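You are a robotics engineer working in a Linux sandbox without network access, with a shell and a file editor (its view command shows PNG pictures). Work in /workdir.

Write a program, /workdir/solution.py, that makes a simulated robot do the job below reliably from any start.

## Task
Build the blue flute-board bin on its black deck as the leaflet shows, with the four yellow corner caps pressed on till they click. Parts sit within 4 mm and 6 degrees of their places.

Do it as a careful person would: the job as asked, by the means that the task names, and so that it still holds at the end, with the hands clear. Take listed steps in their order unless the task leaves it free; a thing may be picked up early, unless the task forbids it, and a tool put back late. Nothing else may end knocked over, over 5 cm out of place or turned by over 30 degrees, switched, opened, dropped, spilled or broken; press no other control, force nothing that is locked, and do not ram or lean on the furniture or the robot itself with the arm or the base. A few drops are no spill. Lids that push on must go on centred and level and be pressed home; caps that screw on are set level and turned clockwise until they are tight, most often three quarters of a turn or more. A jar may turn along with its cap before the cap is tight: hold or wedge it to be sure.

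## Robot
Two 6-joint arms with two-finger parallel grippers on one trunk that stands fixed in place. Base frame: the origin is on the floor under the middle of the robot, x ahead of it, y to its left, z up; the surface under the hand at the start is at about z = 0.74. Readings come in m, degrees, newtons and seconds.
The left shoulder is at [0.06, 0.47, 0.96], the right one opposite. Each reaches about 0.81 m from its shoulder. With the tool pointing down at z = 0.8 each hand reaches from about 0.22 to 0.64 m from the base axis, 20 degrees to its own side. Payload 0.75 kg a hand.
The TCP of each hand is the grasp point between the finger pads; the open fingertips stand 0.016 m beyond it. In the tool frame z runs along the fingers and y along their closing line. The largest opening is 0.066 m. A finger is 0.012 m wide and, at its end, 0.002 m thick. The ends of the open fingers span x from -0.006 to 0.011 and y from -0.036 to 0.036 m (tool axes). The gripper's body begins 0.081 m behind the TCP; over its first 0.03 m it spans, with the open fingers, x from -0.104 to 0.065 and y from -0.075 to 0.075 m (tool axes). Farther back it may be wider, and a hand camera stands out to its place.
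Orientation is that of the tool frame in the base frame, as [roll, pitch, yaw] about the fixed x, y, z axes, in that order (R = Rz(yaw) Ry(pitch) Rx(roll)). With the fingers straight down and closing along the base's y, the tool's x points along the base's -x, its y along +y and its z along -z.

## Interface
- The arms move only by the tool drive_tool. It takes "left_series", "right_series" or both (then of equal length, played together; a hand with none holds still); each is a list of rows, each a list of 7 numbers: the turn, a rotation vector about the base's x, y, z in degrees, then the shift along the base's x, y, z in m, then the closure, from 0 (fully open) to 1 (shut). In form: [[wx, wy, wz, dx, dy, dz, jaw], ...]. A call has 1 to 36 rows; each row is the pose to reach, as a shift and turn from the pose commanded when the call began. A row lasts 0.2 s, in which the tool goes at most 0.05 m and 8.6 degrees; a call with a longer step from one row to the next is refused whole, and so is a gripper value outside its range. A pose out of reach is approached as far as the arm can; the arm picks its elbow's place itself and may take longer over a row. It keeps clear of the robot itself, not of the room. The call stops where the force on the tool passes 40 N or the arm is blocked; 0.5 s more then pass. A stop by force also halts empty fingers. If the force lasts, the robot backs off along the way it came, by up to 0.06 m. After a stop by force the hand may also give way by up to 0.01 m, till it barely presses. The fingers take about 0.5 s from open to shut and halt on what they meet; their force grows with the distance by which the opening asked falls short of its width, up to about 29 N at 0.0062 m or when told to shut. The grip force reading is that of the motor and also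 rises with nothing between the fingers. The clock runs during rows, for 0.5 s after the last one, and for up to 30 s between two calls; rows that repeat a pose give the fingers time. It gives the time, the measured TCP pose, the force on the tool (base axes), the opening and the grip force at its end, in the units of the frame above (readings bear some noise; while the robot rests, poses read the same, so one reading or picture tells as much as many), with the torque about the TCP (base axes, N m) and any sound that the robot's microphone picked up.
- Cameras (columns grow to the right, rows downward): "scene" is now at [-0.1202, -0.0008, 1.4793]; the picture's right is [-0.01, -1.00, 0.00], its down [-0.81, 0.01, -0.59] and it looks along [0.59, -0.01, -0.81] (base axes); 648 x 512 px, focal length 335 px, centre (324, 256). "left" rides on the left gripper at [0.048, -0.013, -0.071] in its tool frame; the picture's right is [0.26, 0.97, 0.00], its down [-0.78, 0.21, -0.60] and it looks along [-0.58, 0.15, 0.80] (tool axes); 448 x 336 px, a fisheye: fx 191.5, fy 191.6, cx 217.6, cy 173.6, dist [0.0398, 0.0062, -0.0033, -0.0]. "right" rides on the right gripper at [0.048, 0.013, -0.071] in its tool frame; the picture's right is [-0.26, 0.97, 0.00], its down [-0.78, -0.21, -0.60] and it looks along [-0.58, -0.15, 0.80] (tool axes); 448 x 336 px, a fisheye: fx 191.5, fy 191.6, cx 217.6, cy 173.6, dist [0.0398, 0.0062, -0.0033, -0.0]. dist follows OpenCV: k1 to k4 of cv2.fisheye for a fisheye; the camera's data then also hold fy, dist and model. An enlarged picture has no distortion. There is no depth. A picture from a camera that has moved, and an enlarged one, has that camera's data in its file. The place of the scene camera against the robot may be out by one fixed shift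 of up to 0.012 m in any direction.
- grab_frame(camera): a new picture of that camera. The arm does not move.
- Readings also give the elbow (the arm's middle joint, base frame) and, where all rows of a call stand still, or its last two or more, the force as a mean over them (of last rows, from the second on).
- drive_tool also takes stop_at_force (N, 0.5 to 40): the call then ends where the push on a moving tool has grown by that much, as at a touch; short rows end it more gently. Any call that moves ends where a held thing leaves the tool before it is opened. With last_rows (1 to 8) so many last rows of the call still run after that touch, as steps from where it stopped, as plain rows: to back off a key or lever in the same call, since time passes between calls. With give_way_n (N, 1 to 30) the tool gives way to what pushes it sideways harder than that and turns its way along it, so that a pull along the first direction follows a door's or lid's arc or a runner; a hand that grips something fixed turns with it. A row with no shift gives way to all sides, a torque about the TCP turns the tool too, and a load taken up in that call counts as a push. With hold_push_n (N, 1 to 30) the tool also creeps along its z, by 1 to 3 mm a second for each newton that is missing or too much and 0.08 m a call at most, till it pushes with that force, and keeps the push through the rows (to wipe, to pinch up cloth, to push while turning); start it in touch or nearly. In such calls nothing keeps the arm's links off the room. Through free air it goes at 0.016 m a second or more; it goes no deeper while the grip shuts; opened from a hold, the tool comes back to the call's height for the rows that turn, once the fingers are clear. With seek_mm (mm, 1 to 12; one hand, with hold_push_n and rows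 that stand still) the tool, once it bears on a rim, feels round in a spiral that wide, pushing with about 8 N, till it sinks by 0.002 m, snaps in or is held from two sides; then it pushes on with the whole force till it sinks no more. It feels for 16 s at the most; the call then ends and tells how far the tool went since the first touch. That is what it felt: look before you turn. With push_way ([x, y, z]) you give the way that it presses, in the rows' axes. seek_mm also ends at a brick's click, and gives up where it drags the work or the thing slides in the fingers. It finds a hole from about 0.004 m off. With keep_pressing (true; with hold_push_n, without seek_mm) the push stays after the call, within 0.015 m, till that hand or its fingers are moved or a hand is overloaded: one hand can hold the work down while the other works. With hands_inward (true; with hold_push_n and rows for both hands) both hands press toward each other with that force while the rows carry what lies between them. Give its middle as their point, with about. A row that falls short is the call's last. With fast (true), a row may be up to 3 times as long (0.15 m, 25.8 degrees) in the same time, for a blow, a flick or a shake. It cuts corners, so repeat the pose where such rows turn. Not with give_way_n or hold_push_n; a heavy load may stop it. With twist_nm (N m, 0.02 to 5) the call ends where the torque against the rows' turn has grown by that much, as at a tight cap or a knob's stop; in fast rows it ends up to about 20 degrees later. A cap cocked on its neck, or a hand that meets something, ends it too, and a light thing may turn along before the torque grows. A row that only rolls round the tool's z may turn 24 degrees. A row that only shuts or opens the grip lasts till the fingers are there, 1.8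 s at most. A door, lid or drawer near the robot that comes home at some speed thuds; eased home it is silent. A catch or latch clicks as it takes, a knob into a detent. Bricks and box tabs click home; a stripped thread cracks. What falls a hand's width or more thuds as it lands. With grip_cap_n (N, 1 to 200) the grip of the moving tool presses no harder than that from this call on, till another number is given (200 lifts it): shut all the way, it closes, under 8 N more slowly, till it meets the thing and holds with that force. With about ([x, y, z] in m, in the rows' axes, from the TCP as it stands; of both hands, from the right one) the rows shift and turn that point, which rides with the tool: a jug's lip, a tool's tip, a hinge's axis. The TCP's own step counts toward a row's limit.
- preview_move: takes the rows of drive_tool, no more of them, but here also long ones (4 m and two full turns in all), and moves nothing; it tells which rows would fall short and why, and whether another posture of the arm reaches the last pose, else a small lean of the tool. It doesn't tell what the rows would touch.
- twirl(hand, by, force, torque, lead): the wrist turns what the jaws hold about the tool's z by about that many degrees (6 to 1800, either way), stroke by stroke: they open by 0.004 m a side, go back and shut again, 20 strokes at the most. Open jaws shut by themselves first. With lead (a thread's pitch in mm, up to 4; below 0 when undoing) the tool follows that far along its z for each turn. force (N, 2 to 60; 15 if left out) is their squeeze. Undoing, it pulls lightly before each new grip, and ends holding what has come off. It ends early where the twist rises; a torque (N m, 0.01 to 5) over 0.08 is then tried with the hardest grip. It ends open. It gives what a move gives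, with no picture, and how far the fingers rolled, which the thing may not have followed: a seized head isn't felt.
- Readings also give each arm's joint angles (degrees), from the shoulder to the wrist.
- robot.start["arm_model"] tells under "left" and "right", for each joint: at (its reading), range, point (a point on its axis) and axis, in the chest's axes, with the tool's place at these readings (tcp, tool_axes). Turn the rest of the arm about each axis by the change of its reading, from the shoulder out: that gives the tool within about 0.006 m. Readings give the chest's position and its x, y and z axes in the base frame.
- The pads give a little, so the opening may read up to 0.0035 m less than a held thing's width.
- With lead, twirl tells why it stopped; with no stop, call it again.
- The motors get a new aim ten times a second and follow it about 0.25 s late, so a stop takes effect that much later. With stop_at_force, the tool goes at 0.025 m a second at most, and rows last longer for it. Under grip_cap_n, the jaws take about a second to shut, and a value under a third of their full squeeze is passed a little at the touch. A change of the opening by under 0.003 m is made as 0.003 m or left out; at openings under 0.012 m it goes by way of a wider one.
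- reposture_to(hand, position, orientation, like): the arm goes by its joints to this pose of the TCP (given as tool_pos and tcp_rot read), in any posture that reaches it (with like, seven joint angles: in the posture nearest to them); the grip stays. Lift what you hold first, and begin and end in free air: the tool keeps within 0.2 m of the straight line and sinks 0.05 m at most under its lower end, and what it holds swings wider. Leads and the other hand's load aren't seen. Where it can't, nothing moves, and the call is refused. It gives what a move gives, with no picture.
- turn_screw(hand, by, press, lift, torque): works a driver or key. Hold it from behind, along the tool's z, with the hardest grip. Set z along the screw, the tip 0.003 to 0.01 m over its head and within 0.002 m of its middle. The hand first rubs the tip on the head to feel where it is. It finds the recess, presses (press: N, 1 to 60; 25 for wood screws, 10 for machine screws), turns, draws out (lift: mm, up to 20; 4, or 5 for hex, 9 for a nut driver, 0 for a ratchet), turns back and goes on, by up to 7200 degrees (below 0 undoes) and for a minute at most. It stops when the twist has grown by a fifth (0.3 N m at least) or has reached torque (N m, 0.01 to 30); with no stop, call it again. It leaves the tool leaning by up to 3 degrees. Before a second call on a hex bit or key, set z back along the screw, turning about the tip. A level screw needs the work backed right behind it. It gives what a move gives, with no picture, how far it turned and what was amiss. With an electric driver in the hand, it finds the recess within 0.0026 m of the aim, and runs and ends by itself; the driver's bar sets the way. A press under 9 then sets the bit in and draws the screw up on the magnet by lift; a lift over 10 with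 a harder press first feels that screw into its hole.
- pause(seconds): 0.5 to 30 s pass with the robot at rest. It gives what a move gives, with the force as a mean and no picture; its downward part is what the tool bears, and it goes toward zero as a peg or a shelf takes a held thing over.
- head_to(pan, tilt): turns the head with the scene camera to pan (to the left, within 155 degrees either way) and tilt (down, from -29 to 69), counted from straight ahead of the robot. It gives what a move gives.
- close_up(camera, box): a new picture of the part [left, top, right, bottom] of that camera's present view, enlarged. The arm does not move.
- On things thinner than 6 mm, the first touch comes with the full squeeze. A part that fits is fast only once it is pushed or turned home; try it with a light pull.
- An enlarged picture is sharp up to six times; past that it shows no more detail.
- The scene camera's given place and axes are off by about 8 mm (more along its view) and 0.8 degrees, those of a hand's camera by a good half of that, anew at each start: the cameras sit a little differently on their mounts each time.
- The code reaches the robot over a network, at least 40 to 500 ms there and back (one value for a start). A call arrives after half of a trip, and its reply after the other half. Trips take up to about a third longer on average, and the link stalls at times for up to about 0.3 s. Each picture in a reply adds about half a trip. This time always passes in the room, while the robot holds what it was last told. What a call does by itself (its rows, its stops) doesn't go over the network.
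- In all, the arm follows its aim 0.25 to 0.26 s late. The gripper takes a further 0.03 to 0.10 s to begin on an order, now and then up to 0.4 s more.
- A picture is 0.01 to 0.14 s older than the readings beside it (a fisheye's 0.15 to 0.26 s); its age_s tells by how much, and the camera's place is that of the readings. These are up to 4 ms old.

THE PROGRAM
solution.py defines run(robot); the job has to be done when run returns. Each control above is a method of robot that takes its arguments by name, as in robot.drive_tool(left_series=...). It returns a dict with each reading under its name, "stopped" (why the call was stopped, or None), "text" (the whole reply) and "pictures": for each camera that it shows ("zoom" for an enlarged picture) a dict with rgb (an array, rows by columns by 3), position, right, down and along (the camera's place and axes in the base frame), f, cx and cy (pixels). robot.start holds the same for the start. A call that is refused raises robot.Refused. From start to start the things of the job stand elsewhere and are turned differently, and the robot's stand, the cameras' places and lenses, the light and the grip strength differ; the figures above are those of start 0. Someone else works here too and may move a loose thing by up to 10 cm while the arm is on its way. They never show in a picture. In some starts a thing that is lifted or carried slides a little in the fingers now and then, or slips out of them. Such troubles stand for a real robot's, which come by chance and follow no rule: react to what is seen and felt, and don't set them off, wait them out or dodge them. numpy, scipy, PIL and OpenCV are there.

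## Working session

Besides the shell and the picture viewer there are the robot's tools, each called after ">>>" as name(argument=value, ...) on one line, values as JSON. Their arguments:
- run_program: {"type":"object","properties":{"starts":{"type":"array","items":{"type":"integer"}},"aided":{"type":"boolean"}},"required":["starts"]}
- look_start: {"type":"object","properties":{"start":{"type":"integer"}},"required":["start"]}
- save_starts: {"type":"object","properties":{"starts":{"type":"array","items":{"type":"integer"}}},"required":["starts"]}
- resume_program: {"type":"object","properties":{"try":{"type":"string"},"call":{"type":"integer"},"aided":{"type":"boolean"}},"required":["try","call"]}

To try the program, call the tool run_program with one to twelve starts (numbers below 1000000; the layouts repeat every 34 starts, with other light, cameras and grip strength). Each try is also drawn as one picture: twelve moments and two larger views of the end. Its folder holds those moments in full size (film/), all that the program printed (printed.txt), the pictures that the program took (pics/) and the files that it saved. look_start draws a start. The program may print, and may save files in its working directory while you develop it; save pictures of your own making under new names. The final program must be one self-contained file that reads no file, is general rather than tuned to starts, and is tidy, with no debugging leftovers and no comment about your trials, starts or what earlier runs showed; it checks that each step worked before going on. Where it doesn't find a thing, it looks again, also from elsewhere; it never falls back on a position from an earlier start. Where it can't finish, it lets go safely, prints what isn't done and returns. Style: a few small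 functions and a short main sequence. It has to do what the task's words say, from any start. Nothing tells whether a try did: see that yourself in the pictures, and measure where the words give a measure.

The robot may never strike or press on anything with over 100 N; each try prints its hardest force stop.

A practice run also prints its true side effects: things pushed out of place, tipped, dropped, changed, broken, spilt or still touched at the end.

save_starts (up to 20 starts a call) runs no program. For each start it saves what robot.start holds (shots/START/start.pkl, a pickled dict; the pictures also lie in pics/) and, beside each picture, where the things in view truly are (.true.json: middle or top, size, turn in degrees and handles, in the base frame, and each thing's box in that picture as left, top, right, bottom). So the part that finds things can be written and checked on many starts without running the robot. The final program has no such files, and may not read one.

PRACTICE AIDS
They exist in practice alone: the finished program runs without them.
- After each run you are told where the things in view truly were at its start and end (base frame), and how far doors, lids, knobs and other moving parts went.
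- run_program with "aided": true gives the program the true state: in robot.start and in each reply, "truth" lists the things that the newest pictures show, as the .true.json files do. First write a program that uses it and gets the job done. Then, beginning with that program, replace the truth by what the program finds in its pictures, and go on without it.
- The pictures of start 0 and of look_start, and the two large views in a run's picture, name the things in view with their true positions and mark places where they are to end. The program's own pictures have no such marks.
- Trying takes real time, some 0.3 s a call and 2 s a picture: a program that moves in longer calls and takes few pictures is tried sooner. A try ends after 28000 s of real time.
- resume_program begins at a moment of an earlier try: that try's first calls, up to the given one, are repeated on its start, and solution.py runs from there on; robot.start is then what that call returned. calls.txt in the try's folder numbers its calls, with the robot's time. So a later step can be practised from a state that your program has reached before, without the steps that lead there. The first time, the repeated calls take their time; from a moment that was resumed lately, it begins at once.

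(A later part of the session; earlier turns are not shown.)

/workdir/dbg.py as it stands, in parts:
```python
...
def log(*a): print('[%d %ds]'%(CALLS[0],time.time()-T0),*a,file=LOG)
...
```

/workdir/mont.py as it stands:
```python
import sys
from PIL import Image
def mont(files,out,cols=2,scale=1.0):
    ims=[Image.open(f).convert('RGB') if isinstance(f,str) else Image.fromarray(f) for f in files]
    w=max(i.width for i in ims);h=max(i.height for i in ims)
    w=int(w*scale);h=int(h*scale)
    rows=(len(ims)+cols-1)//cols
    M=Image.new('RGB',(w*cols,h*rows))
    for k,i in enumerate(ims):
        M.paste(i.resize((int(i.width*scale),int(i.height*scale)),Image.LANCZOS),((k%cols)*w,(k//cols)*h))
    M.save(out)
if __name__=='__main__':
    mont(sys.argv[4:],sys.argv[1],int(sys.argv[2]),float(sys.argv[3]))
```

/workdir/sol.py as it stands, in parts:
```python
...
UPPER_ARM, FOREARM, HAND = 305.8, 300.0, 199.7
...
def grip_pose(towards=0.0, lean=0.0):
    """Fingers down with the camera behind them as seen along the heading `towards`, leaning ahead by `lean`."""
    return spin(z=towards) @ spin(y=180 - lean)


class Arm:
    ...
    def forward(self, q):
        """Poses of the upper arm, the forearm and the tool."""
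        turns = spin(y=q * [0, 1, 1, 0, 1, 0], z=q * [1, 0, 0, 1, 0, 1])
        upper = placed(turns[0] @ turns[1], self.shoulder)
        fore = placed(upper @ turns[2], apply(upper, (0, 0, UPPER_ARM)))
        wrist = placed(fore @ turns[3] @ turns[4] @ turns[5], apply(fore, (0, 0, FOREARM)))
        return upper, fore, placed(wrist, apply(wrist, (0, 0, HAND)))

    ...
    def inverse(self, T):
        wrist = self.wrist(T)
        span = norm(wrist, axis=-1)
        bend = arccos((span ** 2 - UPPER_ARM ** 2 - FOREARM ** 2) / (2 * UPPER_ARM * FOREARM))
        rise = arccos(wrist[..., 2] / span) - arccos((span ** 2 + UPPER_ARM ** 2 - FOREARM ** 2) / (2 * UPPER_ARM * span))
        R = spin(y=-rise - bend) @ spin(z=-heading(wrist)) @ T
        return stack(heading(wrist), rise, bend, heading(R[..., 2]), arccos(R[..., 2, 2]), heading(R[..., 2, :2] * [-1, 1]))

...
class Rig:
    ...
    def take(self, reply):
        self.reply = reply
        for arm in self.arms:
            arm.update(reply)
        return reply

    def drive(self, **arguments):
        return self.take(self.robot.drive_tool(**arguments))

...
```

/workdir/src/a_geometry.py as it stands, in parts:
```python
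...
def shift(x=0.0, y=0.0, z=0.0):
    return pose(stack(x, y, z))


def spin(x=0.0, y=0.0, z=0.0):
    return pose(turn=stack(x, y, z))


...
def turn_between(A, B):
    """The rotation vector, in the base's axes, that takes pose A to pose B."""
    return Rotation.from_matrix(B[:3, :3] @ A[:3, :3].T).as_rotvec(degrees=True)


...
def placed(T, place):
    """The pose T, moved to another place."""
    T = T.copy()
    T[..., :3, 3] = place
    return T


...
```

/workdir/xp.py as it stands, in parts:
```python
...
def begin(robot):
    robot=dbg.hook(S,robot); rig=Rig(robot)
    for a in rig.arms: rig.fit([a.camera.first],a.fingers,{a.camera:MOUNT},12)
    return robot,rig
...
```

```bash
cd /workdir && cat runs/014_start2/log.txt | cut -c1-250
```

```text
[0 0s] fit 0.1s 0000_0_finger finger=0.63 finger=0.66 | left[1.5, 3.8, -12.1, -0.1, 0.0, 0.1]
[0 0s] fit 0.1s 0000_1_finger finger=0.65 finger=0.81 | right[-1.0, -0.8, 5.4, 0.1, 0.1, -0.1]
[9 6s] fit 0.5s 0009_2_deck deck=0.85 post=0.79 post=0.64 post=0.77 post=0.72 long wall=0.93 channel=0.91 long wall=0.92 channel=0.89 short wall=0.92 short wall=0.77 short wall=0.79 cap=0.76 cap=0.66 cap=0.68 cap=0.81 | scene[10.2, 7.5, 3.1, 0.0, -0.
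[9 6s] way 0.0 [   0.      0.    100.   -122.05  122.05   10.68]
[13 9s] fit 0.2s 0013_3_post post=0.61 post=0.77 post=0.76 post=0.83 | right hand[1.1, 5.3, -0.0, 0.8, -4.2, -2.6]
[19 13s] fit 0.3s 0019_4_post post=0.82 post=0.80 post=0.81 post=0.71 | right hand[0.9, -1.1, -0.8, -0.5, 0.1, -0.5] post[-0.3, 0.4, 0.5, 0.1, 0.0, -0.1] post[-0.1, 0.1, 0.1, 0.1, -0.1, -0.2] post[-0.1, 0.2, 0.2, 0.1, 0.1, -0.1] post[0.7, 0.3, 0.2, 0
[25 16s] fit 0.3s 0025_5_post post=0.84 post=0.79 post=0.78 post=0.71 | right hand[0.1, -0.3, 0.1, -0.3, 0.4, -0.8] post[0.1, -0.6, 0.7, 0.0, 0.1, -0.8] post[0.1, -0.1, 0.0, -0.0, -0.1, 0.3] post[-0.0, 0.6, -0.7, -0.0, 0.0, 0.1] post[1.2, -0.1, -0.2,
[29 19s] opening 19.3
[33 22s] fit 0.2s 0033_6_post post=0.78 | right hand[-0.8, -0.1, -0.3, -0.0, -0.2, -0.3] post[0.8, 0.3, -0.2, 0.2, -0.6, -0.3]
[37 30s] fit 0.1s 0037_7_deck deck=0.90 | right hand[1.5, -0.8, 3.6, 0.1, 1.4, 1.4]
[40 32s] fit 0.4s 0040_8_deck deck=0.77 post=0.51 | right hand[-0.3, -1.2, 0.2, -0.4, -0.1, 0.1] deck[0.6, 0.2, 0.2, -0.0, -0.3, -0.1] post[-4.7, 0.4, 0.3, 0.2, 2.0, -0.9]
[40 32s] high in seat [-3.27 -2.07 57.68 -1.2   2.97 -1.87] in hand [  16.53    4.5    98.9   122.89 -120.13   -8.61] F [3.4 2.2 4.3] trail [[0.55, -2.19, 0.49, -1.04, -1.45, 0.42], [0.72, 0.14, 1.02, -0.92, -1.29, 0.55]]
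[45 37s] fit 0.3s 0045_9_deck deck=0.81 post=0.54 | right hand[1.0, 0.6, 3.1, 0.5, -0.6, -0.7] deck[0.2, -1.5, -1.8, -0.2, -0.5, 0.2] post[-3.0, 0.2, -0.4, -0.3, 1.7, -1.8]
[45 37s] hover in seat [-4.7  -0.1  24.85 -0.35  1.05 -0.85] in hand [  16.35    7.51   99.2   123.97 -117.18   -7.28] F [2.8 3.2 3.6] trail [[0.55, -2.11, 0.49, -1.2, -1.4, 0.89], [0.73, 0.21, 0.89, -0.92, -1.24, 1.01]]
[50 42s] fit 0.3s 0050_10_deck deck=0.83 post=0.54 | right hand[1.0, -0.7, 2.1, 0.2, -0.2, -0.2] deck[0.2, -1.1, -1.3, -0.2, -0.2, 0.1] post[-2.9, 0.3, -0.4, -0.1, 1.4, -1.2]
[50 42s] hover in seat [-4.62  0.38 26.39 -0.01  1.47 -1.39] in hand [  15.97   10.46   99.49  124.58 -115.15   -5.96] F [1.3 2.6 4.4] trail [[0.42, -1.98, 0.1, -1.27, -1.23, 0.41], [0.73, 0.35, 0.62, -1.04, -1.0, 1.01]]
[55 48s] fit 0.3s 0055_11_deck deck=0.81 post=0.49 | right hand[0.1, -0.0, 1.3, 0.4, -0.2, -0.1] deck[0.1, -0.6, -0.8, -0.1, -0.2, 0.1] post[-3.3, 0.2, -1.1, -0.4, 1.9, -1.1]
[55 48s] hover in seat [-4.78 -0.77 23.84 -0.7   1.63 -0.71] in hand [  15.66   13.82  100.36  124.78 -112.8    -4.39] F [-2.6 -4.   1.4] trail [[0.42, -1.83, -0.23, -1.45, -1.26, 0.85], [0.71, 0.28, 0.45, -1.04, -0.75, 1.26]]
[60 53s] fit 0.3s 0060_12_deck deck=0.83 post=0.39 | right hand[-0.3, -0.4, -0.5, -0.2, -0.1, -0.0] deck[-0.1, -0.1, -0.1, -0.0, 0.1, -0.0] post[-4.1, 0.5, 1.7, 0.3, 2.0, -1.4]
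[60 53s] hover in seat [-4.48  3.18 31.19  0.84  2.23 -1.22] in hand [  14.4    17.59   98.44  125.53 -110.39   -2.17] F [1.8 3.5 4. ] trail [[0.4, -2.06, 0.11, -1.5, -1.16, 0.99], [0.65, 0.43, 0.47, -1.33, -1.0, 1.11]]
[65 58s] fit 0.3s 0065_13_deck deck=0.83 post=0.29 | right hand[-0.1, -0.6, -0.3, -0.2, -0.2, -0.1] deck[0.1, -0.1, -0.3, 0.0, -0.1, 0.1] post[-1.4, -0.3, 0.8, -0.0, 0.7, -0.8]
[65 58s] hover in seat [-0.27  1.9  29.91  0.33  0.62 -0.8 ] in hand [  14.35   18.89   97.39  125.98 -109.14   -1.56] F [1.7 1.9 3.8] trail [[0.4, -1.63, -0.04, -1.37, -1.15, 0.81], [0.67, 0.5, 0.52, -1.22, -0.99, 1.06]]
[66 61s]   says ["stopped in row 10 (right hand): the force on the tool changed by as much as was asked; the commanded pose now lies on the row's line, as far along as the tool got"] | stopped: stopped in row 10 (right hand): the force on the tool ch
[69 63s] fit 0.3s 0069_14_deck deck=0.80 post=0.40 | right hand[0.4, -0.2, -0.2, -0.1, -0.4, -0.0] deck[0.1, -0.1, -0.2, 0.0, -0.2, 0.1] post[-4.2, -0.8, 2.0, 1.0, 1.6, -0.5]
[69 63s] entered in seat [-3.34  5.24 26.69  2.03  1.39 -0.1 ] in hand [  14.13   22.79   94.72  126.39 -108.19    1.03] F [-0.3 -0.6  0.2] trail [[0.4, -1.63, -0.04, -1.37, -1.15, 0.81], [0.67, 0.5, 0.52, -1.22, -0.99, 1.06]]
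[74 68s] fit 0.1s 0074_15_deck deck=0.84 | right hand[1.0, -0.2, -0.7, 0.3, -0.2, 0.3]
[77 70s] fit 0.3s 0077_16_deck deck=0.86 post=0.45 | right hand[-1.7, 0.4, 0.5, 0.1, 0.6, -0.0] deck[-0.2, 0.2, 0.4, -0.1, 0.3, -0.1] post[-3.7, -0.6, -1.4, -0.3, 1.9, -0.9]
[77 70s] high in seat [-4.1  -1.74 61.6   0.57  1.39 -0.94] in hand [  14.36   26.7    95.38  126.26 -106.06    2.75] F [1.2 3.1 4.9] trail [[0.46, -0.78, 0.77, -1.27, -1.39, 0.35], [0.92, 0.88, 1.26, -1.04, -1.0, 0.69]]
[82 75s] fit 0.3s 0082_17_deck deck=0.82 post=0.45 | right hand[-0.6, 0.1, 0.1, -0.1, -0.2, -0.3] deck[-0.0, -0.2, -0.4, 0.1, -0.1, -0.0] post[-1.8, 0.3, 0.7, 0.9, 1.1, -1.4]
[82 75s] hover in seat [-4.61  0.3  28.58  0.78  1.44 -0.78] in hand [  13.63   28.26   94.37  127.61 -104.24    4.58] F [2.4 1.8 4.4] trail [[0.46, -0.78, 0.7, -1.97, -1.71, 0.61], [0.94, 1.28, 1.06, -1.37, -1.0, 1.21]]
[87 79s] fit 0.3s 0087_18_deck deck=0.85 post=0.45 | right hand[-1.2, -0.3, -0.2, -0.1, 0.1, 0.0] deck[-0.2, -0.2, -0.2, -0.0, 0.2, -0.1] post[-3.3, 0.2, 1.0, 0.7, 1.5, -1.3]
[87 79s] hover in seat [-4.53 -0.27 26.81  0.5   1.41 -1.02] in hand [  12.62   31.13   92.79  128.54 -102.3     6.63] F [0.6 1.3 3.6] trail [[0.46, -0.91, 0.18, -1.89, -1.58, 0.61], [0.91, 1.31, 0.76, -1.37, -1.05, 1.07]]
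[92 84s] fit 0.3s 0092_19_deck deck=0.86 post=0.42 | right hand[-0.9, -0.3, -0.6, 0.0, 0.2, 0.2] deck[-0.3, -0.1, -0.1, -0.0, 0.3, -0.2] post[-4.1, 0.3, -0.3, 0.1, 2.2, -1.9]
[92 84s] hover in seat [-4.5   0.58 26.78  0.16  1.95 -1.3 ] in hand [ 11.39  35.    92.22 129.24 -99.04   8.77] F [1.5 2.6 5. ] trail [[0.46, -1.08, 0.26, -1.95, -1.29, 0.82], [0.89, 1.43, 0.62, -1.47, -1.13, 1.42]]
[97 89s] fit 0.3s 0097_20_deck deck=0.86 post=0.28 | right hand[-1.0, 0.2, -0.8, -0.1, 0.1, -0.1] deck[-0.2, 0.1, 0.2, -0.1, 0.2, -0.1] post[-1.4, -0.1, 2.0, 1.1, 0.9, -0.8]
[97 89s] hover in seat [-0.25  0.64 29.94  1.09  0.65 -0.32] in hand [ 10.94  35.72  89.98 130.23 -97.98  10.57] F [2.4 1.8 3.9] trail [[0.46, -0.99, 0.19, -1.9, -1.2, 0.91], [0.91, 1.44, 0.66, -1.6, -0.95, 1.51]]
[98 91s]   says ["stopped in row 9 (right hand): the force on the tool changed by as much as was asked; the commanded pose now lies on the row's line, as far along as the tool got"] | stopped: stopped in row 9 (right hand): the force on the tool chan
[101 93s] fit 0.3s 0101_21_deck deck=0.86 post=0.23 | right hand[-0.3, -0.0, -0.2, -0.0, 0.1, -0.0] deck[-0.1, -0.1, -0.1, -0.0, 0.1, -0.1] post[-1.6, -0.2, 0.5, 0.2, 1.5, -1.1]
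[101 93s] entered in seat [-0.46  2.69 24.86  1.13  1.34 -0.44] in hand [ 10.65  37.06  89.05 130.61 -95.99  12.19] F [-3.6 -2.9 -0.3] trail [[0.46, -0.99, 0.19, -1.9, -1.2, 0.91], [0.91, 1.44, 0.66, -1.6, -0.95, 1.51]]
[106 98s] fit 0.1s 0106_22_deck deck=0.87 | right hand[1.0, -0.7, -1.2, 0.0, -0.2, 0.4]
[109 100s] fit 0.3s 0109_23_deck deck=0.86 post=0.43 | right hand[-1.1, 0.2, 0.5, 0.0, 0.4, -0.1] deck[-0.1, 0.1, 0.2, -0.0, 0.1, -0.0] post[-3.6, 0.1, 0.9, 0.6, 1.0, -0.7]
[109 100s] high in seat [-4.32 -6.89 62.37  0.59  0.99 -0.73] in hand [  9.36  39.99  87.19 131.04 -94.86  13.72] F [1.7 2.5 4.9] trail [[1.17, -0.3, 0.33, -2.13, -1.42, 1.17], [1.56, 1.99, 1.6, -1.87, -1.26, 1.77]]
[114 104s] fit 0.2s 0114_24_deck deck=0.85 post=0.52 | right hand[-1.1, 0.5, 0.3, 0.0, -0.1, -0.2] deck[-0.1, -0.1, 0.0, -0.1, 0.1, -0.0] post[-1.3, -0.4, 1.0, 0.4, 0.7, -1.2]
[114 104s] hover in seat [-4.56 -1.15 25.76  0.42  0.85 -0.64] in hand [  9.24  40.95  85.81 131.84 -93.21  14.6 ] F [0.8 3.5 5.5] trail [[1.07, -0.3, 0.44, -2.67, -1.17, 1.64], [1.52, 2.28, 0.99, -2.07, -1.01, 2.24]]
[119 109s] fit 0.3s 0119_25_deck deck=0.85 post=0.26 | right hand[-0.1, -0.2, -0.6, 0.0, 0.1, -0.0] deck[-0.1, 0.0, -0.0, -0.0, 0.0, -0.1] post[0.2, 0.1, -0.6, -0.5, 0.1, -0.2]
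[119 109s] hover in seat [-0.35 -1.4  26.59 -0.77 -0.02 -0.  ] in hand [  9.25  40.96  86.45 131.61 -92.79  14.23] F [-0.2  0.2  3.3] trail [[1.0, -0.35, 0.44, -2.52, -1.2, 2.02], [1.42, 2.35, 0.8, -2.08, -0.93, 2.27]]
[124 115s] fit 0.3s 0124_26_deck deck=0.86 post=0.31 | right hand[-0.4, -0.0, 0.4, -0.1, -0.0, 0.0] deck[-0.0, -0.1, -0.1, -0.0, 0.1, -0.0] post[-0.4, 0.3, -1.1, -0.0, 0.0, 0.1]
[124 115s] hover in seat [-0.19 -2.07 23.47 -0.2  -0.05 -0.18] in hand [  8.83  41.65  87.42 131.52 -92.85  14.23] F [2.1 3.8 5.2] trail [[0.98, -0.32, 0.44, -2.17, -1.17, 1.59], [1.42, 2.4, 0.8, -2.05, -1.01, 1.77]]
[129 120s] fit 0.3s 0129_27_deck deck=0.86 post=0.42 | right hand[0.0, -0.0, -0.5, 0.0, 0.2, 0.1] deck[-0.1, 0.1, 0.0, 0.0, 0.1, -0.0] post[-2.7, -0.1, 1.0, 1.3, 1.5, -1.3]
[129 120s] hover in seat [-4.52  0.07 28.2   1.09  1.71 -1.16] in hand [  7.91  43.69  85.58 132.71 -90.87  16.81] F [2.7 1.5 4.7] trail [[0.98, -0.34, 0.45, -2.55, -1.48, 1.74], [1.33, 2.31, 1.01, -2.16, -0.94, 2.18]]
[134 125s] fit 0.3s 0134_28_deck deck=0.86 post=0.23 | right hand[-0.4, 0.0, -0.6, -0.0, -0.1, -0.0] deck[-0.1, 0.0, 0.1, -0.0, 0.0, -0.0] post[0.4, 0.1, 1.1, 0.4, -0.2, -0.3]
[134 125s] hover in seat [-0.2   1.5  28.35  0.77 -0.05  0.19] in hand [  7.92  42.88  84.76 133.27 -90.71  16.9 ] F [1.8 3.1 4.9] trail [[1.0, -0.37, 0.5, -2.58, -1.11, 1.86], [1.26, 2.4, 0.86, -2.16, -0.95, 2.46]]
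[135 127s]   says ["stopped in row 9 (right hand): the force on the tool changed by as much as was asked; the commanded pose now lies on the row's line, as far along as the tool got"] | stopped: stopped in row 9 (right hand): the force on the tool ch
[138 129s] fit 0.3s 0138_29_deck deck=0.87 post=0.10 | right hand[-0.0, -0.2, 0.2, -0.2, 0.0, -0.0] deck[-0.1, -0.0, -0.2, 0.1, 0.1, -0.0] post[-0.3, -0.1, 0.7, 0.6, -0.0, 0.6]
[138 129s] entered in seat [ 0.66  4.14 23.39  1.59 -0.76  1.08] in hand [  7.92  42.96  83.97 133.35 -91.53  17.56] F [-2.2 -3.8 -0.5] trail [[1.0, -0.37, 0.5, -2.58, -1.11, 1.86], [1.26, 2.4, 0.86, -2.16, -0.95, 2.46]]
[139 130s] way 0.38138633664264887 [  0.   0. 100.   0. 170.   0.]
[144 134s] fit 0.1s 0144_30_post post=0.85 post=0.54 post=0.81 | right hand[-0.4, -3.9, -4.9, -0.4, -0.2, -0.0]
[150 138s] fit 0.3s 0150_31_post post=0.84 post=0.71 post=0.80 | right hand[0.4, -0.6, -0.1, -0.5, 0.5, 0.1] post[-0.3, -0.1, 0.5, -0.1, -0.0, -0.2] post[-0.1, -0.6, 0.5, -0.0, 0.1, 0.1] post[-1.0, -0.1, -0.3, 0.0, -0.0, -0.3]
[157 142s] fit 0.3s 0157_32_post post=0.75 post=0.74 post=0.80 | right hand[0.3, 0.4, -0.8, -0.2, 0.2, -0.6] post[-0.2, 0.0, 0.2, 0.0, 0.0, 0.1] post[0.1, 0.1, 0.1, 0.1, -0.0, 0.1] post[-0.1, 0.0, 0.1, -0.0, 0.0, 0.0]
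[162 144s] opening 19.3
[166 147s] fit 0.2s 0166_33_post post=0.83 | right hand[0.3, -0.4, -1.1, 0.3, -0.5, 0.9] post[0.7, 1.1, 0.2, 0.9, -0.1, 0.5]
[170 155s] fit 0.1s 0170_34_deck deck=0.82 | right hand[2.7, 0.0, 7.0, 1.2, 1.1, 1.3]
[173 157s] fit 0.3s 0173_35_deck deck=0.84 post=0.80 | right hand[-1.1, -1.6, 2.0, -0.7, 0.5, -0.1] deck[-0.0, 0.1, 0.1, 0.0, 0.1, -0.1] post[0.0, 0.0, 1.2, -0.3, -0.7, -0.3]
[173 157s] high in seat [-13.87   6.29  53.37  -1.11  -0.25  -0.93] in hand [  16.03    1.71   96.55   -0.42 -170.89    1.17] F [19.8 14.3 -0.1] trail [[0.67, -2.02, 3.66, -0.64, -2.54, -2.4], [0.93, 0.78, 4.02, -0.45, -2.38, -2.23]]
[178 161s] fit 0.3s 0178_36_deck deck=0.85 post=0.78 | right hand[0.3, -1.2, 1.6, -0.6, 0.2, -0.0] deck[-0.0, 0.0, 0.1, 0.0, -0.0, -0.0] post[0.0, -0.0, 0.3, -0.0, -0.0, -0.2]
[178 161s] hover in seat [-2.99  2.96 23.94  0.9   0.46  0.12] in hand [  15.96    1.66   96.3    -0.17 -170.91    1.1 ] F [-17.4 -12.3  -0.4] trail [[0.64, -1.04, -0.07, -0.74, -0.8, -2.17], [0.88, 2.13, 1.24, -0.55, -0.64, -2.05]]
[183 166s] fit 0.3s 0183_37_deck deck=0.84 post=0.75 | right hand[-0.1, -0.2, -0.3, -0.1, 0.0, -0.0] deck[0.0, -0.1, -0.1, 0.0, -0.0, -0.0] post[-0.3, 0.2, 0.0, 0.1, 0.2, -0.0]
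[183 166s] hover in seat [-0.3   3.18 23.76  0.16  0.08  0.26] in hand [  16.29    1.83   96.2    -0.15 -170.71    1.24] F [14.4  9.8 10.8] trail [[0.64, -1.37, 0.06, -0.81, -0.45, -1.88], [0.9, 2.6, 0.42, -0.69, -0.29, -1.76]]
[188 173s] fit 0.3s 0188_38_deck deck=0.85 post=0.83 | right hand[0.1, 0.3, 0.1, 0.1, -0.0, -0.1] deck[-0.7, 1.2, -0.1, -0.0, 0.0, -0.6] post[-0.1, -0.0, -0.3, 0.1, 0.2, -0.2]
[188 173s] hover in seat [-0.7   0.48 16.91  0.36  0.23  0.29] in hand [  16.44    1.8    96.44    0.22 -170.47    1.31] F [4.9 5.4 4.6] trail [[0.63, -1.11, -0.17, -1.0, -0.28, -1.78], [0.9, 2.62, 0.19, -0.88, -0.12, -1.66]]
[189 174s]   says ["stopped in row 1 (right hand): the force on the tool changed by as much as was asked; the commanded pose now lies on the row's line, as far along as the tool got"] | stopped: stopped in row 1 (right hand): the force on the tool ch
[192 176s] fit 0.3s 0192_39_deck deck=0.83 post=0.83 | right hand[0.1, -0.1, -0.2, 0.0, -0.1, 0.0] deck[-1.3, 0.6, 0.2, 0.0, -0.0, -0.4] post[0.1, -0.1, -0.2, -0.0, 0.0, -0.3]
[192 176s] entered in seat [-0.53  0.25 16.01  0.51  0.58  0.45] in hand [  16.39    1.73   96.61    0.69 -170.44    1.26] F [-8.5 -6.7 -1.5] trail [[0.63, -1.11, -0.17, -1.0, -0.28, -1.78], [0.9, 2.62, 0.19, -0.88, -0.12, -1.66]]
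[193 179s]   says ["stopped in row 3 (right hand): the force on the tool changed by as much as was asked; the commanded pose now lies on the row's line, as far along as the tool got"] | stopped: stopped in row 3 (right hand): the force on the tool ch
[196 181s] fit 0.3s 0196_40_deck deck=0.85 post=0.84 | right hand[0.6, 0.5, -0.2, 0.2, -0.1, -0.1] deck[-2.2, 2.3, 0.0, -0.0, 0.0, -0.3] post[0.2, -0.6, -0.5, -0.3, 0.1, 0.1]
[196 181s] home in seat [-0.36  0.11  1.24  0.78  1.05  0.25] in hand [  16.32    1.19   97.12    0.49 -170.38    0.81] F [-13.7 -10.3  -3. ] trail [[0.63, -1.11, -0.17, -1.0, -0.28, -1.78], [0.9, 2.62, 0.19, -0.88, -0.12, -1.66]]
[201 185s] fit 0.3s 0201_41_deck deck=0.81 post=0.96 | right hand[-0.2, 0.4, -0.1, 0.2, -0.4, 0.6] deck[0.0, 0.1, 0.1, -0.1, -0.0, -0.0] post[0.3, -0.1, -0.7, -0.6, -0.9, -0.3]
[201 185s] released [-0.11  0.02  0.58  0.16  0.11 -0.06]
[202 185s]    truth bin deck [0.445, 0.015, 0.754] 83.0 0 [0.74, 0.768]
[202 185s]    truth grooved corner [0.3, 0.062, 0.75] -41.0 90 [0.74, 0.76]
[202 185s]    truth grooved corner [0.502, -0.093, 0.806] 83.0 0 [0.746, 0.867]
[202 185s]    truth grooved corner [0.427, -0.32, 0.806] -119.0 0 [0.746, 0.867]
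[202 185s]    truth grooved corner [0.4, -0.368, 0.806] -29.0 0 [0.746, 0.867]
[202 185s] [inf inf inf inf inf inf inf inf inf inf inf inf inf inf inf inf inf inf inf inf inf inf inf inf inf inf inf inf]
[204 187s]   says ['right hand out of reach, approached as far as the arm can: row 13 (row 13: the arm is stretched; short by 0.004 m and 4.0 degrees)'] | stopped: None
[205 188s]   says ['right hand out of reach, approached as far as the arm can: row 4 (row 4: the arm is stretched; short by 0.004 m and 3.0 degrees)'] | stopped: None
[206 189s] fit 0.1s 0206_42_deck deck=0.91 post=0.78 | right hand[0.8, 3.1, 1.8, -0.4, -0.1, 1.5]
[207 189s]   says ['right hand out of reach, approached as far as the arm can: row 3 (row 3: the arm is stretched; short by 0.003 m and 6.0 degrees)'] | stopped: None
[208 190s]   says ['right hand out of reach, approached as far as the arm can: row 5 (row 5: the arm is stretched; short by 0.004 m and 7.0 degrees)'] | stopped: None
[209 191s]   says ['right hand out of reach, approached as far as the arm can: row 5 (row 5: the arm is stretched; short by 0.001 m and 3.0 degrees)'] | stopped: None
[210 192s]   says ['right hand out of reach, approached as far as the arm can: row 5 (row 5: the arm is stretched; short by 0.002 m and 3.0 degrees)'] | stopped: None
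[213 194s] fit 0.2s 0213_43_deck deck=0.86 post=0.91 | right hand[-1.1, -2.6, -0.3, -0.8, 0.2, 0.1] deck[0.2, -1.4, 0.2, 0.0, -0.0, -0.2]
[214 196s]   says ['right hand out of reach, approached as far as the arm can: row 22 (row 22: joint 4 at its end (1 is at the shoulder); short by 0.003 m and 5.0 degrees)'] | stopped: None
```

View /workdir/runs/014_start2/film.png

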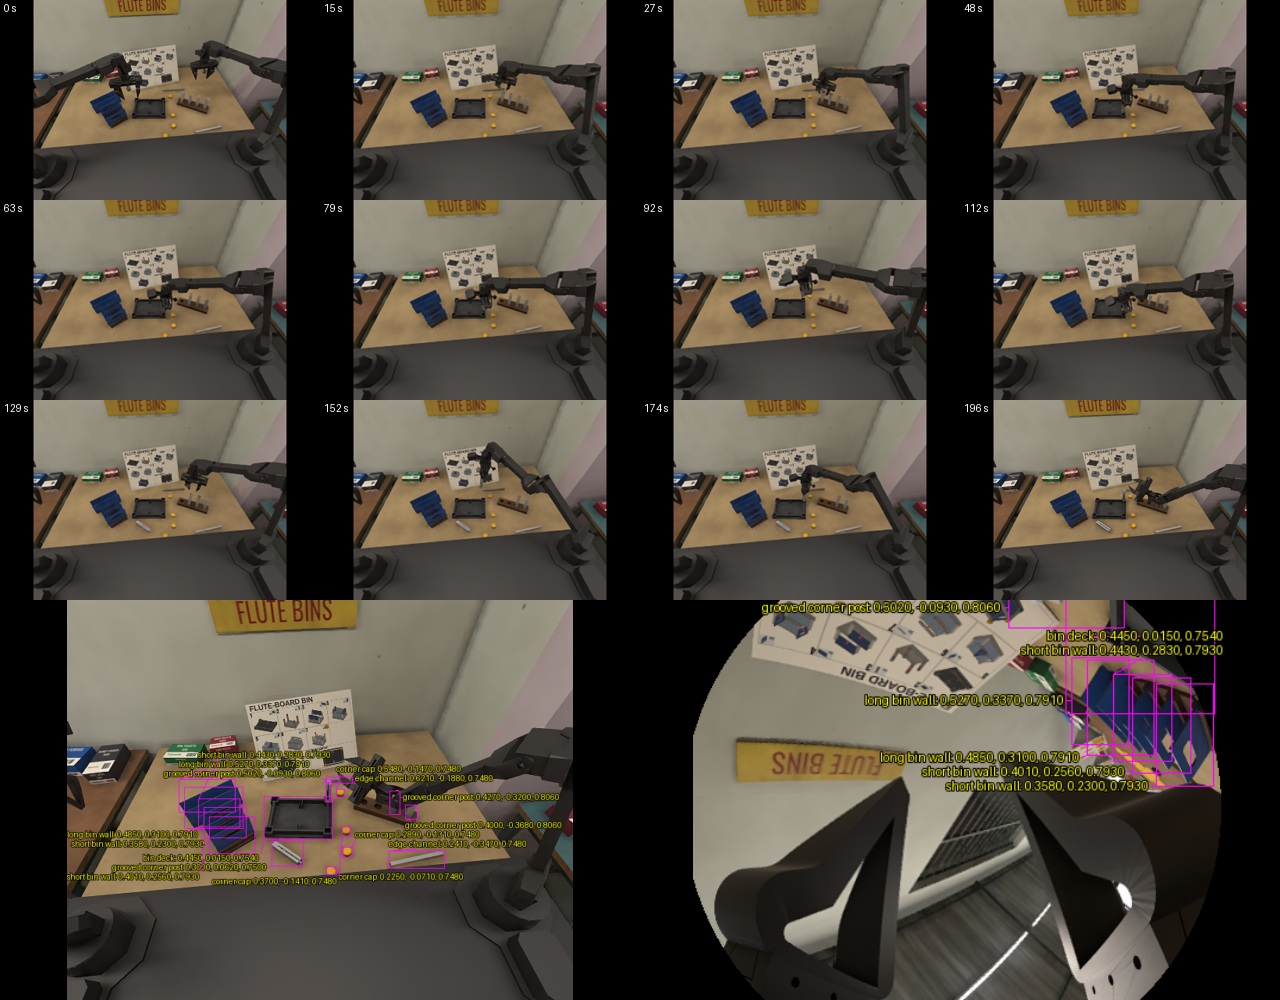

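```bash
cd /workdir && O=runs/014_start2/ov && python mont.py v/m.png 1 0.8 $O/0033_6_post.jpg $O/0040_8_deck.jpg $O/0045_9_deck.jpg
```

```text
(no output)
```

View /workdir/v/m.png

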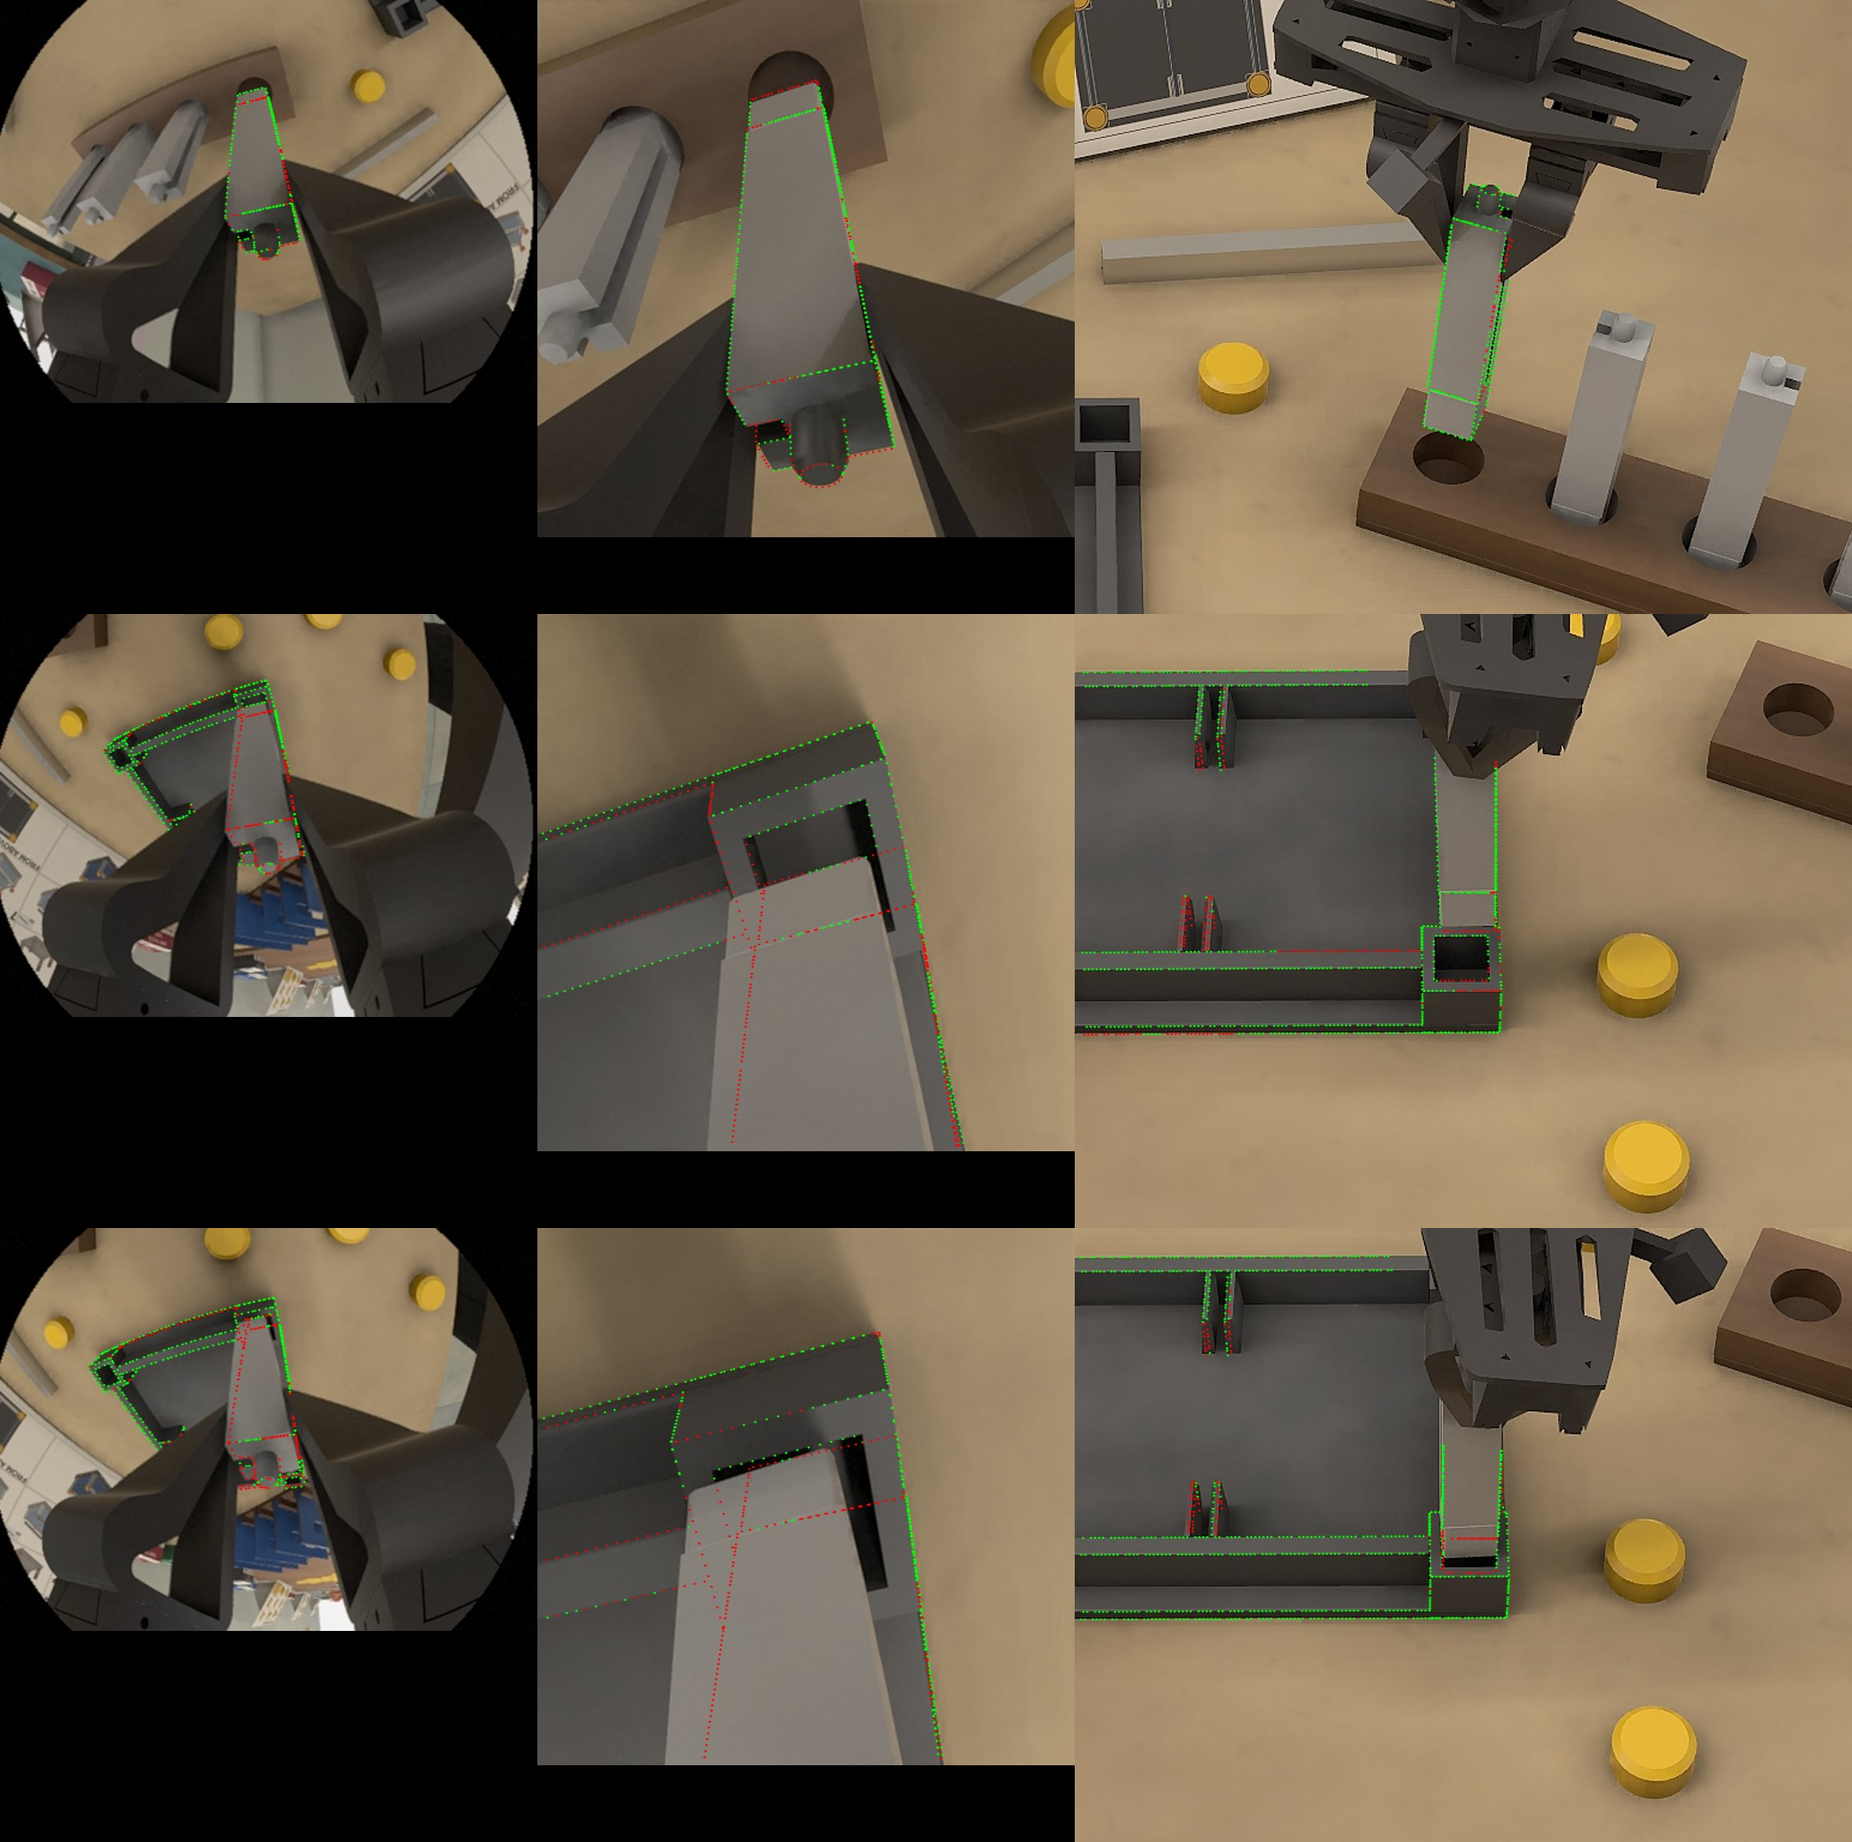

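```bash
cd /workdir && cat > solution.py <<'EOF'
import sys,pickle,time; sys.path.insert(0,'/workdir')
from xp import *
def run(robot):
    robot,rig=begin(robot); rng=np.random.default_rng(1); data=[]
    for arm in rig.arms:
        s=np.sign(arm.shoulder[1])
        T=placed(grip_pose(-20*s),(380,400*s,1050))
        o=robot.reposture_to(hand=arm.side,position=list(T[:3,3]/1000),orientation=list(Rotation.from_matrix(T[:3,:3]).as_euler('xyz',degrees=True)))
        rig.take(o); log(o['text']); log('anchor',arm.inverse(T)-arm.joints)
        arm.cmd=T
    def play(arm,q0,q1,n,hold=1):
        rows=[]
        for q in np.linspace(q0,q1,n+1)[1:]:
            T=arm.forward(q)[2]; rows.append([*turn_between(arm.cmd,T),*(T[:3,3]-arm.cmd[:3,3])/1000,0])
        before=arm.joints; t=rig.reply['t']
        o=rig.drive(**{arm.side+'_series':rows+rows[-1:]*hold},fast=True); arm.cmd=T
        data.append((arm.side,n,q0,q1,before,arm.joints,arm.force)); log(arm.side,n,'%.1fs'%(o['t']-t),'q',q1.round(0),'step',(q1-q0).round(1),'trail',(q1-arm.joints).round(2),arm.force)
    for arm in rig.arms:
        s=np.sign(arm.shoulder[1]); q=arm.inverse(arm.cmd)
        for span,lean,yaw in [(400,0,0),(500,10,40),(560,30,-40),(580,10,60),(592,45,0),(599,10,0)]:
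            w=arm.shoulder+spin(z=-15*s)[:3,:3]@[np.sqrt(span**2-200**2),0,200]
            T=placed(grip_pose(-15*s+yaw,lean),w)@shift(z=HAND); q1=arm.inverse(T)
            play(arm,q,q1,14); q=q1
            for sg in ([1,1,1,1,1,1],[-1,-1,-1,-1,-1,-1],[1,-1,1,-1,1,-1],[-1,1,-1,1,-1,1]):
                q2=q+np.array(sg)*[2,3.5,2.5,2,2,2]; play(arm,q,q2,5); q=q2
        T=placed(grip_pose(-20*s),(380,400*s,1050)); play(arm,q,arm.inverse(T),14)
        o=robot.reposture_to(hand=arm.side,position=list(T[:3,3]/1000),orientation=list(Rotation.from_matrix(T[:3,:3]).as_euler('xyz',degrees=True)))
        rig.take(o); log(o['text'][:30],'anchor',arm.inverse(T)-arm.joints)
    pickle.dump(data,open('data.pkl','wb'))
EOF
```

```text
(no output)
```

>>> run_program(starts=[2,5], aided=true)

```text
start 2: the program ran to its end; ended at 140 s after 66 calls; force stops 0; side effects: none; picture: runs/015_start2/film.png
truly, at the start (base frame, m): bin deck middle [0.449, 0.019, 0.754], turned 85.0 degrees; grooved corner post middle [0.48, -0.224, 0.806], turned -119.0 degrees; grooved corner post middle [0.454, -0.272, 0.806], turned -29.0 degrees; grooved corner post middle [0.427, -0.32, 0.806], turned -119.0 degrees; grooved corner post middle [0.4, -0.368, 0.806], turned -29.0 degrees; long bin wall middle [0.485, 0.31, 0.791], turned -58.0 degrees; edge channel middle [0.621, -0.188, 0.748], turned -91.0 degrees; long bin wall middle [0.527, 0.337, 0.791], turned -58.0 degrees; edge channel middle [0.241, -0.347, 0.748], turned 97.0 degrees; short bin wall middle [0.358, 0.23, 0.793], turned -58.0 degrees; short bin wall middle [0.401, 0.256, 0.793], turned -58.0 degrees; short bin wall middle [0.443, 0.283, 0.793], turned -58.0 degrees; corner cap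 middle [0.548, -0.147, 0.748], turned -173.0 degrees; corner cap middle [0.225, -0.071, 0.748], turned -163.0 degrees; corner cap middle [0.289, -0.131, 0.748], turned 161.0 degrees; corner cap middle [0.37, -0.141, 0.748], turned -24.0 degrees
truly, at the end (base frame, m): bin deck middle [0.449, 0.019, 0.754], turned 85.0 degrees; grooved corner post middle [0.48, -0.224, 0.806], turned -119.0 degrees; grooved corner post middle [0.454, -0.272, 0.806], turned -29.0 degrees; grooved corner post middle [0.427, -0.32, 0.806], turned -119.0 degrees; grooved corner post middle [0.4, -0.368, 0.806], turned -29.0 degrees; long bin wall middle [0.485, 0.31, 0.791], turned -58.0 degrees; edge channel middle [0.621, -0.188, 0.748], turned -91.0 degrees; long bin wall middle [0.527, 0.337, 0.791], turned -58.0 degrees; edge channel middle [0.241, -0.347, 0.748], turned 97.0 degrees; short bin wall middle [0.358, 0.23, 0.793], turned -58.0 degrees; short bin wall middle [0.401, 0.256, 0.793], turned -58.0 degrees; short bin wall middle [0.443, 0.283, 0.793], turned -58.0 degrees; corner cap middle [0.548, -0.147, 0.748], turned -173.0 degrees; corner cap middle [0.225, -0.071, 0.748], turned -163.0 degrees; corner cap middle [0.289, -0.131, 0.748], turned 161.0 degrees; corner cap middle [0.37, -0.141, 0.748], turned -24.0 degrees

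start 5: the program ran to its end; ended at 141 s after 66 calls; force stops 0; side effects: none; picture: runs/015_start5/film.png
truly, at the start (base frame, m): bin deck middle [0.436, 0.137, 0.754], turned -9.0 degrees; grooved corner post middle [0.677, -0.114, 0.806], turned -96.0 degrees; grooved corner post middle [0.672, -0.169, 0.806], turned -6.0 degrees; grooved corner post middle [0.666, -0.224, 0.806], turned -96.0 degrees; grooved corner post middle [0.66, -0.278, 0.806], turned -6.0 degrees; long bin wall middle [0.653, 0.391, 0.791], turned -81.0 degrees; edge channel middle [0.51, -0.147, 0.748], turned -92.0 degrees; long bin wall middle [0.702, 0.399, 0.791], turned -81.0 degrees; edge channel middle [0.368, -0.151, 0.748], turned 65.0 degrees; short bin wall middle [0.504, 0.369, 0.793], turned -81.0 degrees; short bin wall middle [0.554, 0.376, 0.793], turned -81.0 degrees; short bin wall middle [0.603, 0.384, 0.793], turned -81.0 degrees; corner cap middle [0.454, -0.032, 0.748], turned -44.0 degrees; corner cap middle [0.46, -0.15, 0.748], turned -8.0 degrees; corner cap middle [0.45, -0.365, 0.748], turned -80.0 degrees; corner cap middle [0.644, 0.13, 0.748], turned 80.0 degrees
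truly, at the end (base frame, m): bin deck middle [0.436, 0.137, 0.754], turned -9.0 degrees; grooved corner post middle [0.677, -0.114, 0.806], turned -96.0 degrees; grooved corner post middle [0.672, -0.169, 0.806], turned -6.0 degrees; grooved corner post middle [0.666, -0.224, 0.806], turned -96.0 degrees; grooved corner post middle [0.66, -0.278, 0.806], turned -6.0 degrees; long bin wall middle [0.653, 0.391, 0.791], turned -81.0 degrees; edge channel middle [0.51, -0.147, 0.748], turned -92.0 degrees; long bin wall middle [0.702, 0.399, 0.791], turned -81.0 degrees; edge channel middle [0.368, -0.151, 0.748], turned 65.0 degrees; short bin wall middle [0.504, 0.369, 0.793], turned -81.0 degrees; short bin wall middle [0.554, 0.376, 0.793], turned -81.0 degrees; short bin wall middle [0.603, 0.384, 0.793], turned -81.0 degrees; corner cap middle [0.454, -0.032, 0.748], turned -44.0 degrees; corner cap middle [0.46, -0.15, 0.748], turned -8.0 degrees; corner cap middle [0.45, -0.365, 0.748], turned -80.0 degrees; corner cap middle [0.644, 0.13, 0.748], turned 80.0 degrees
```

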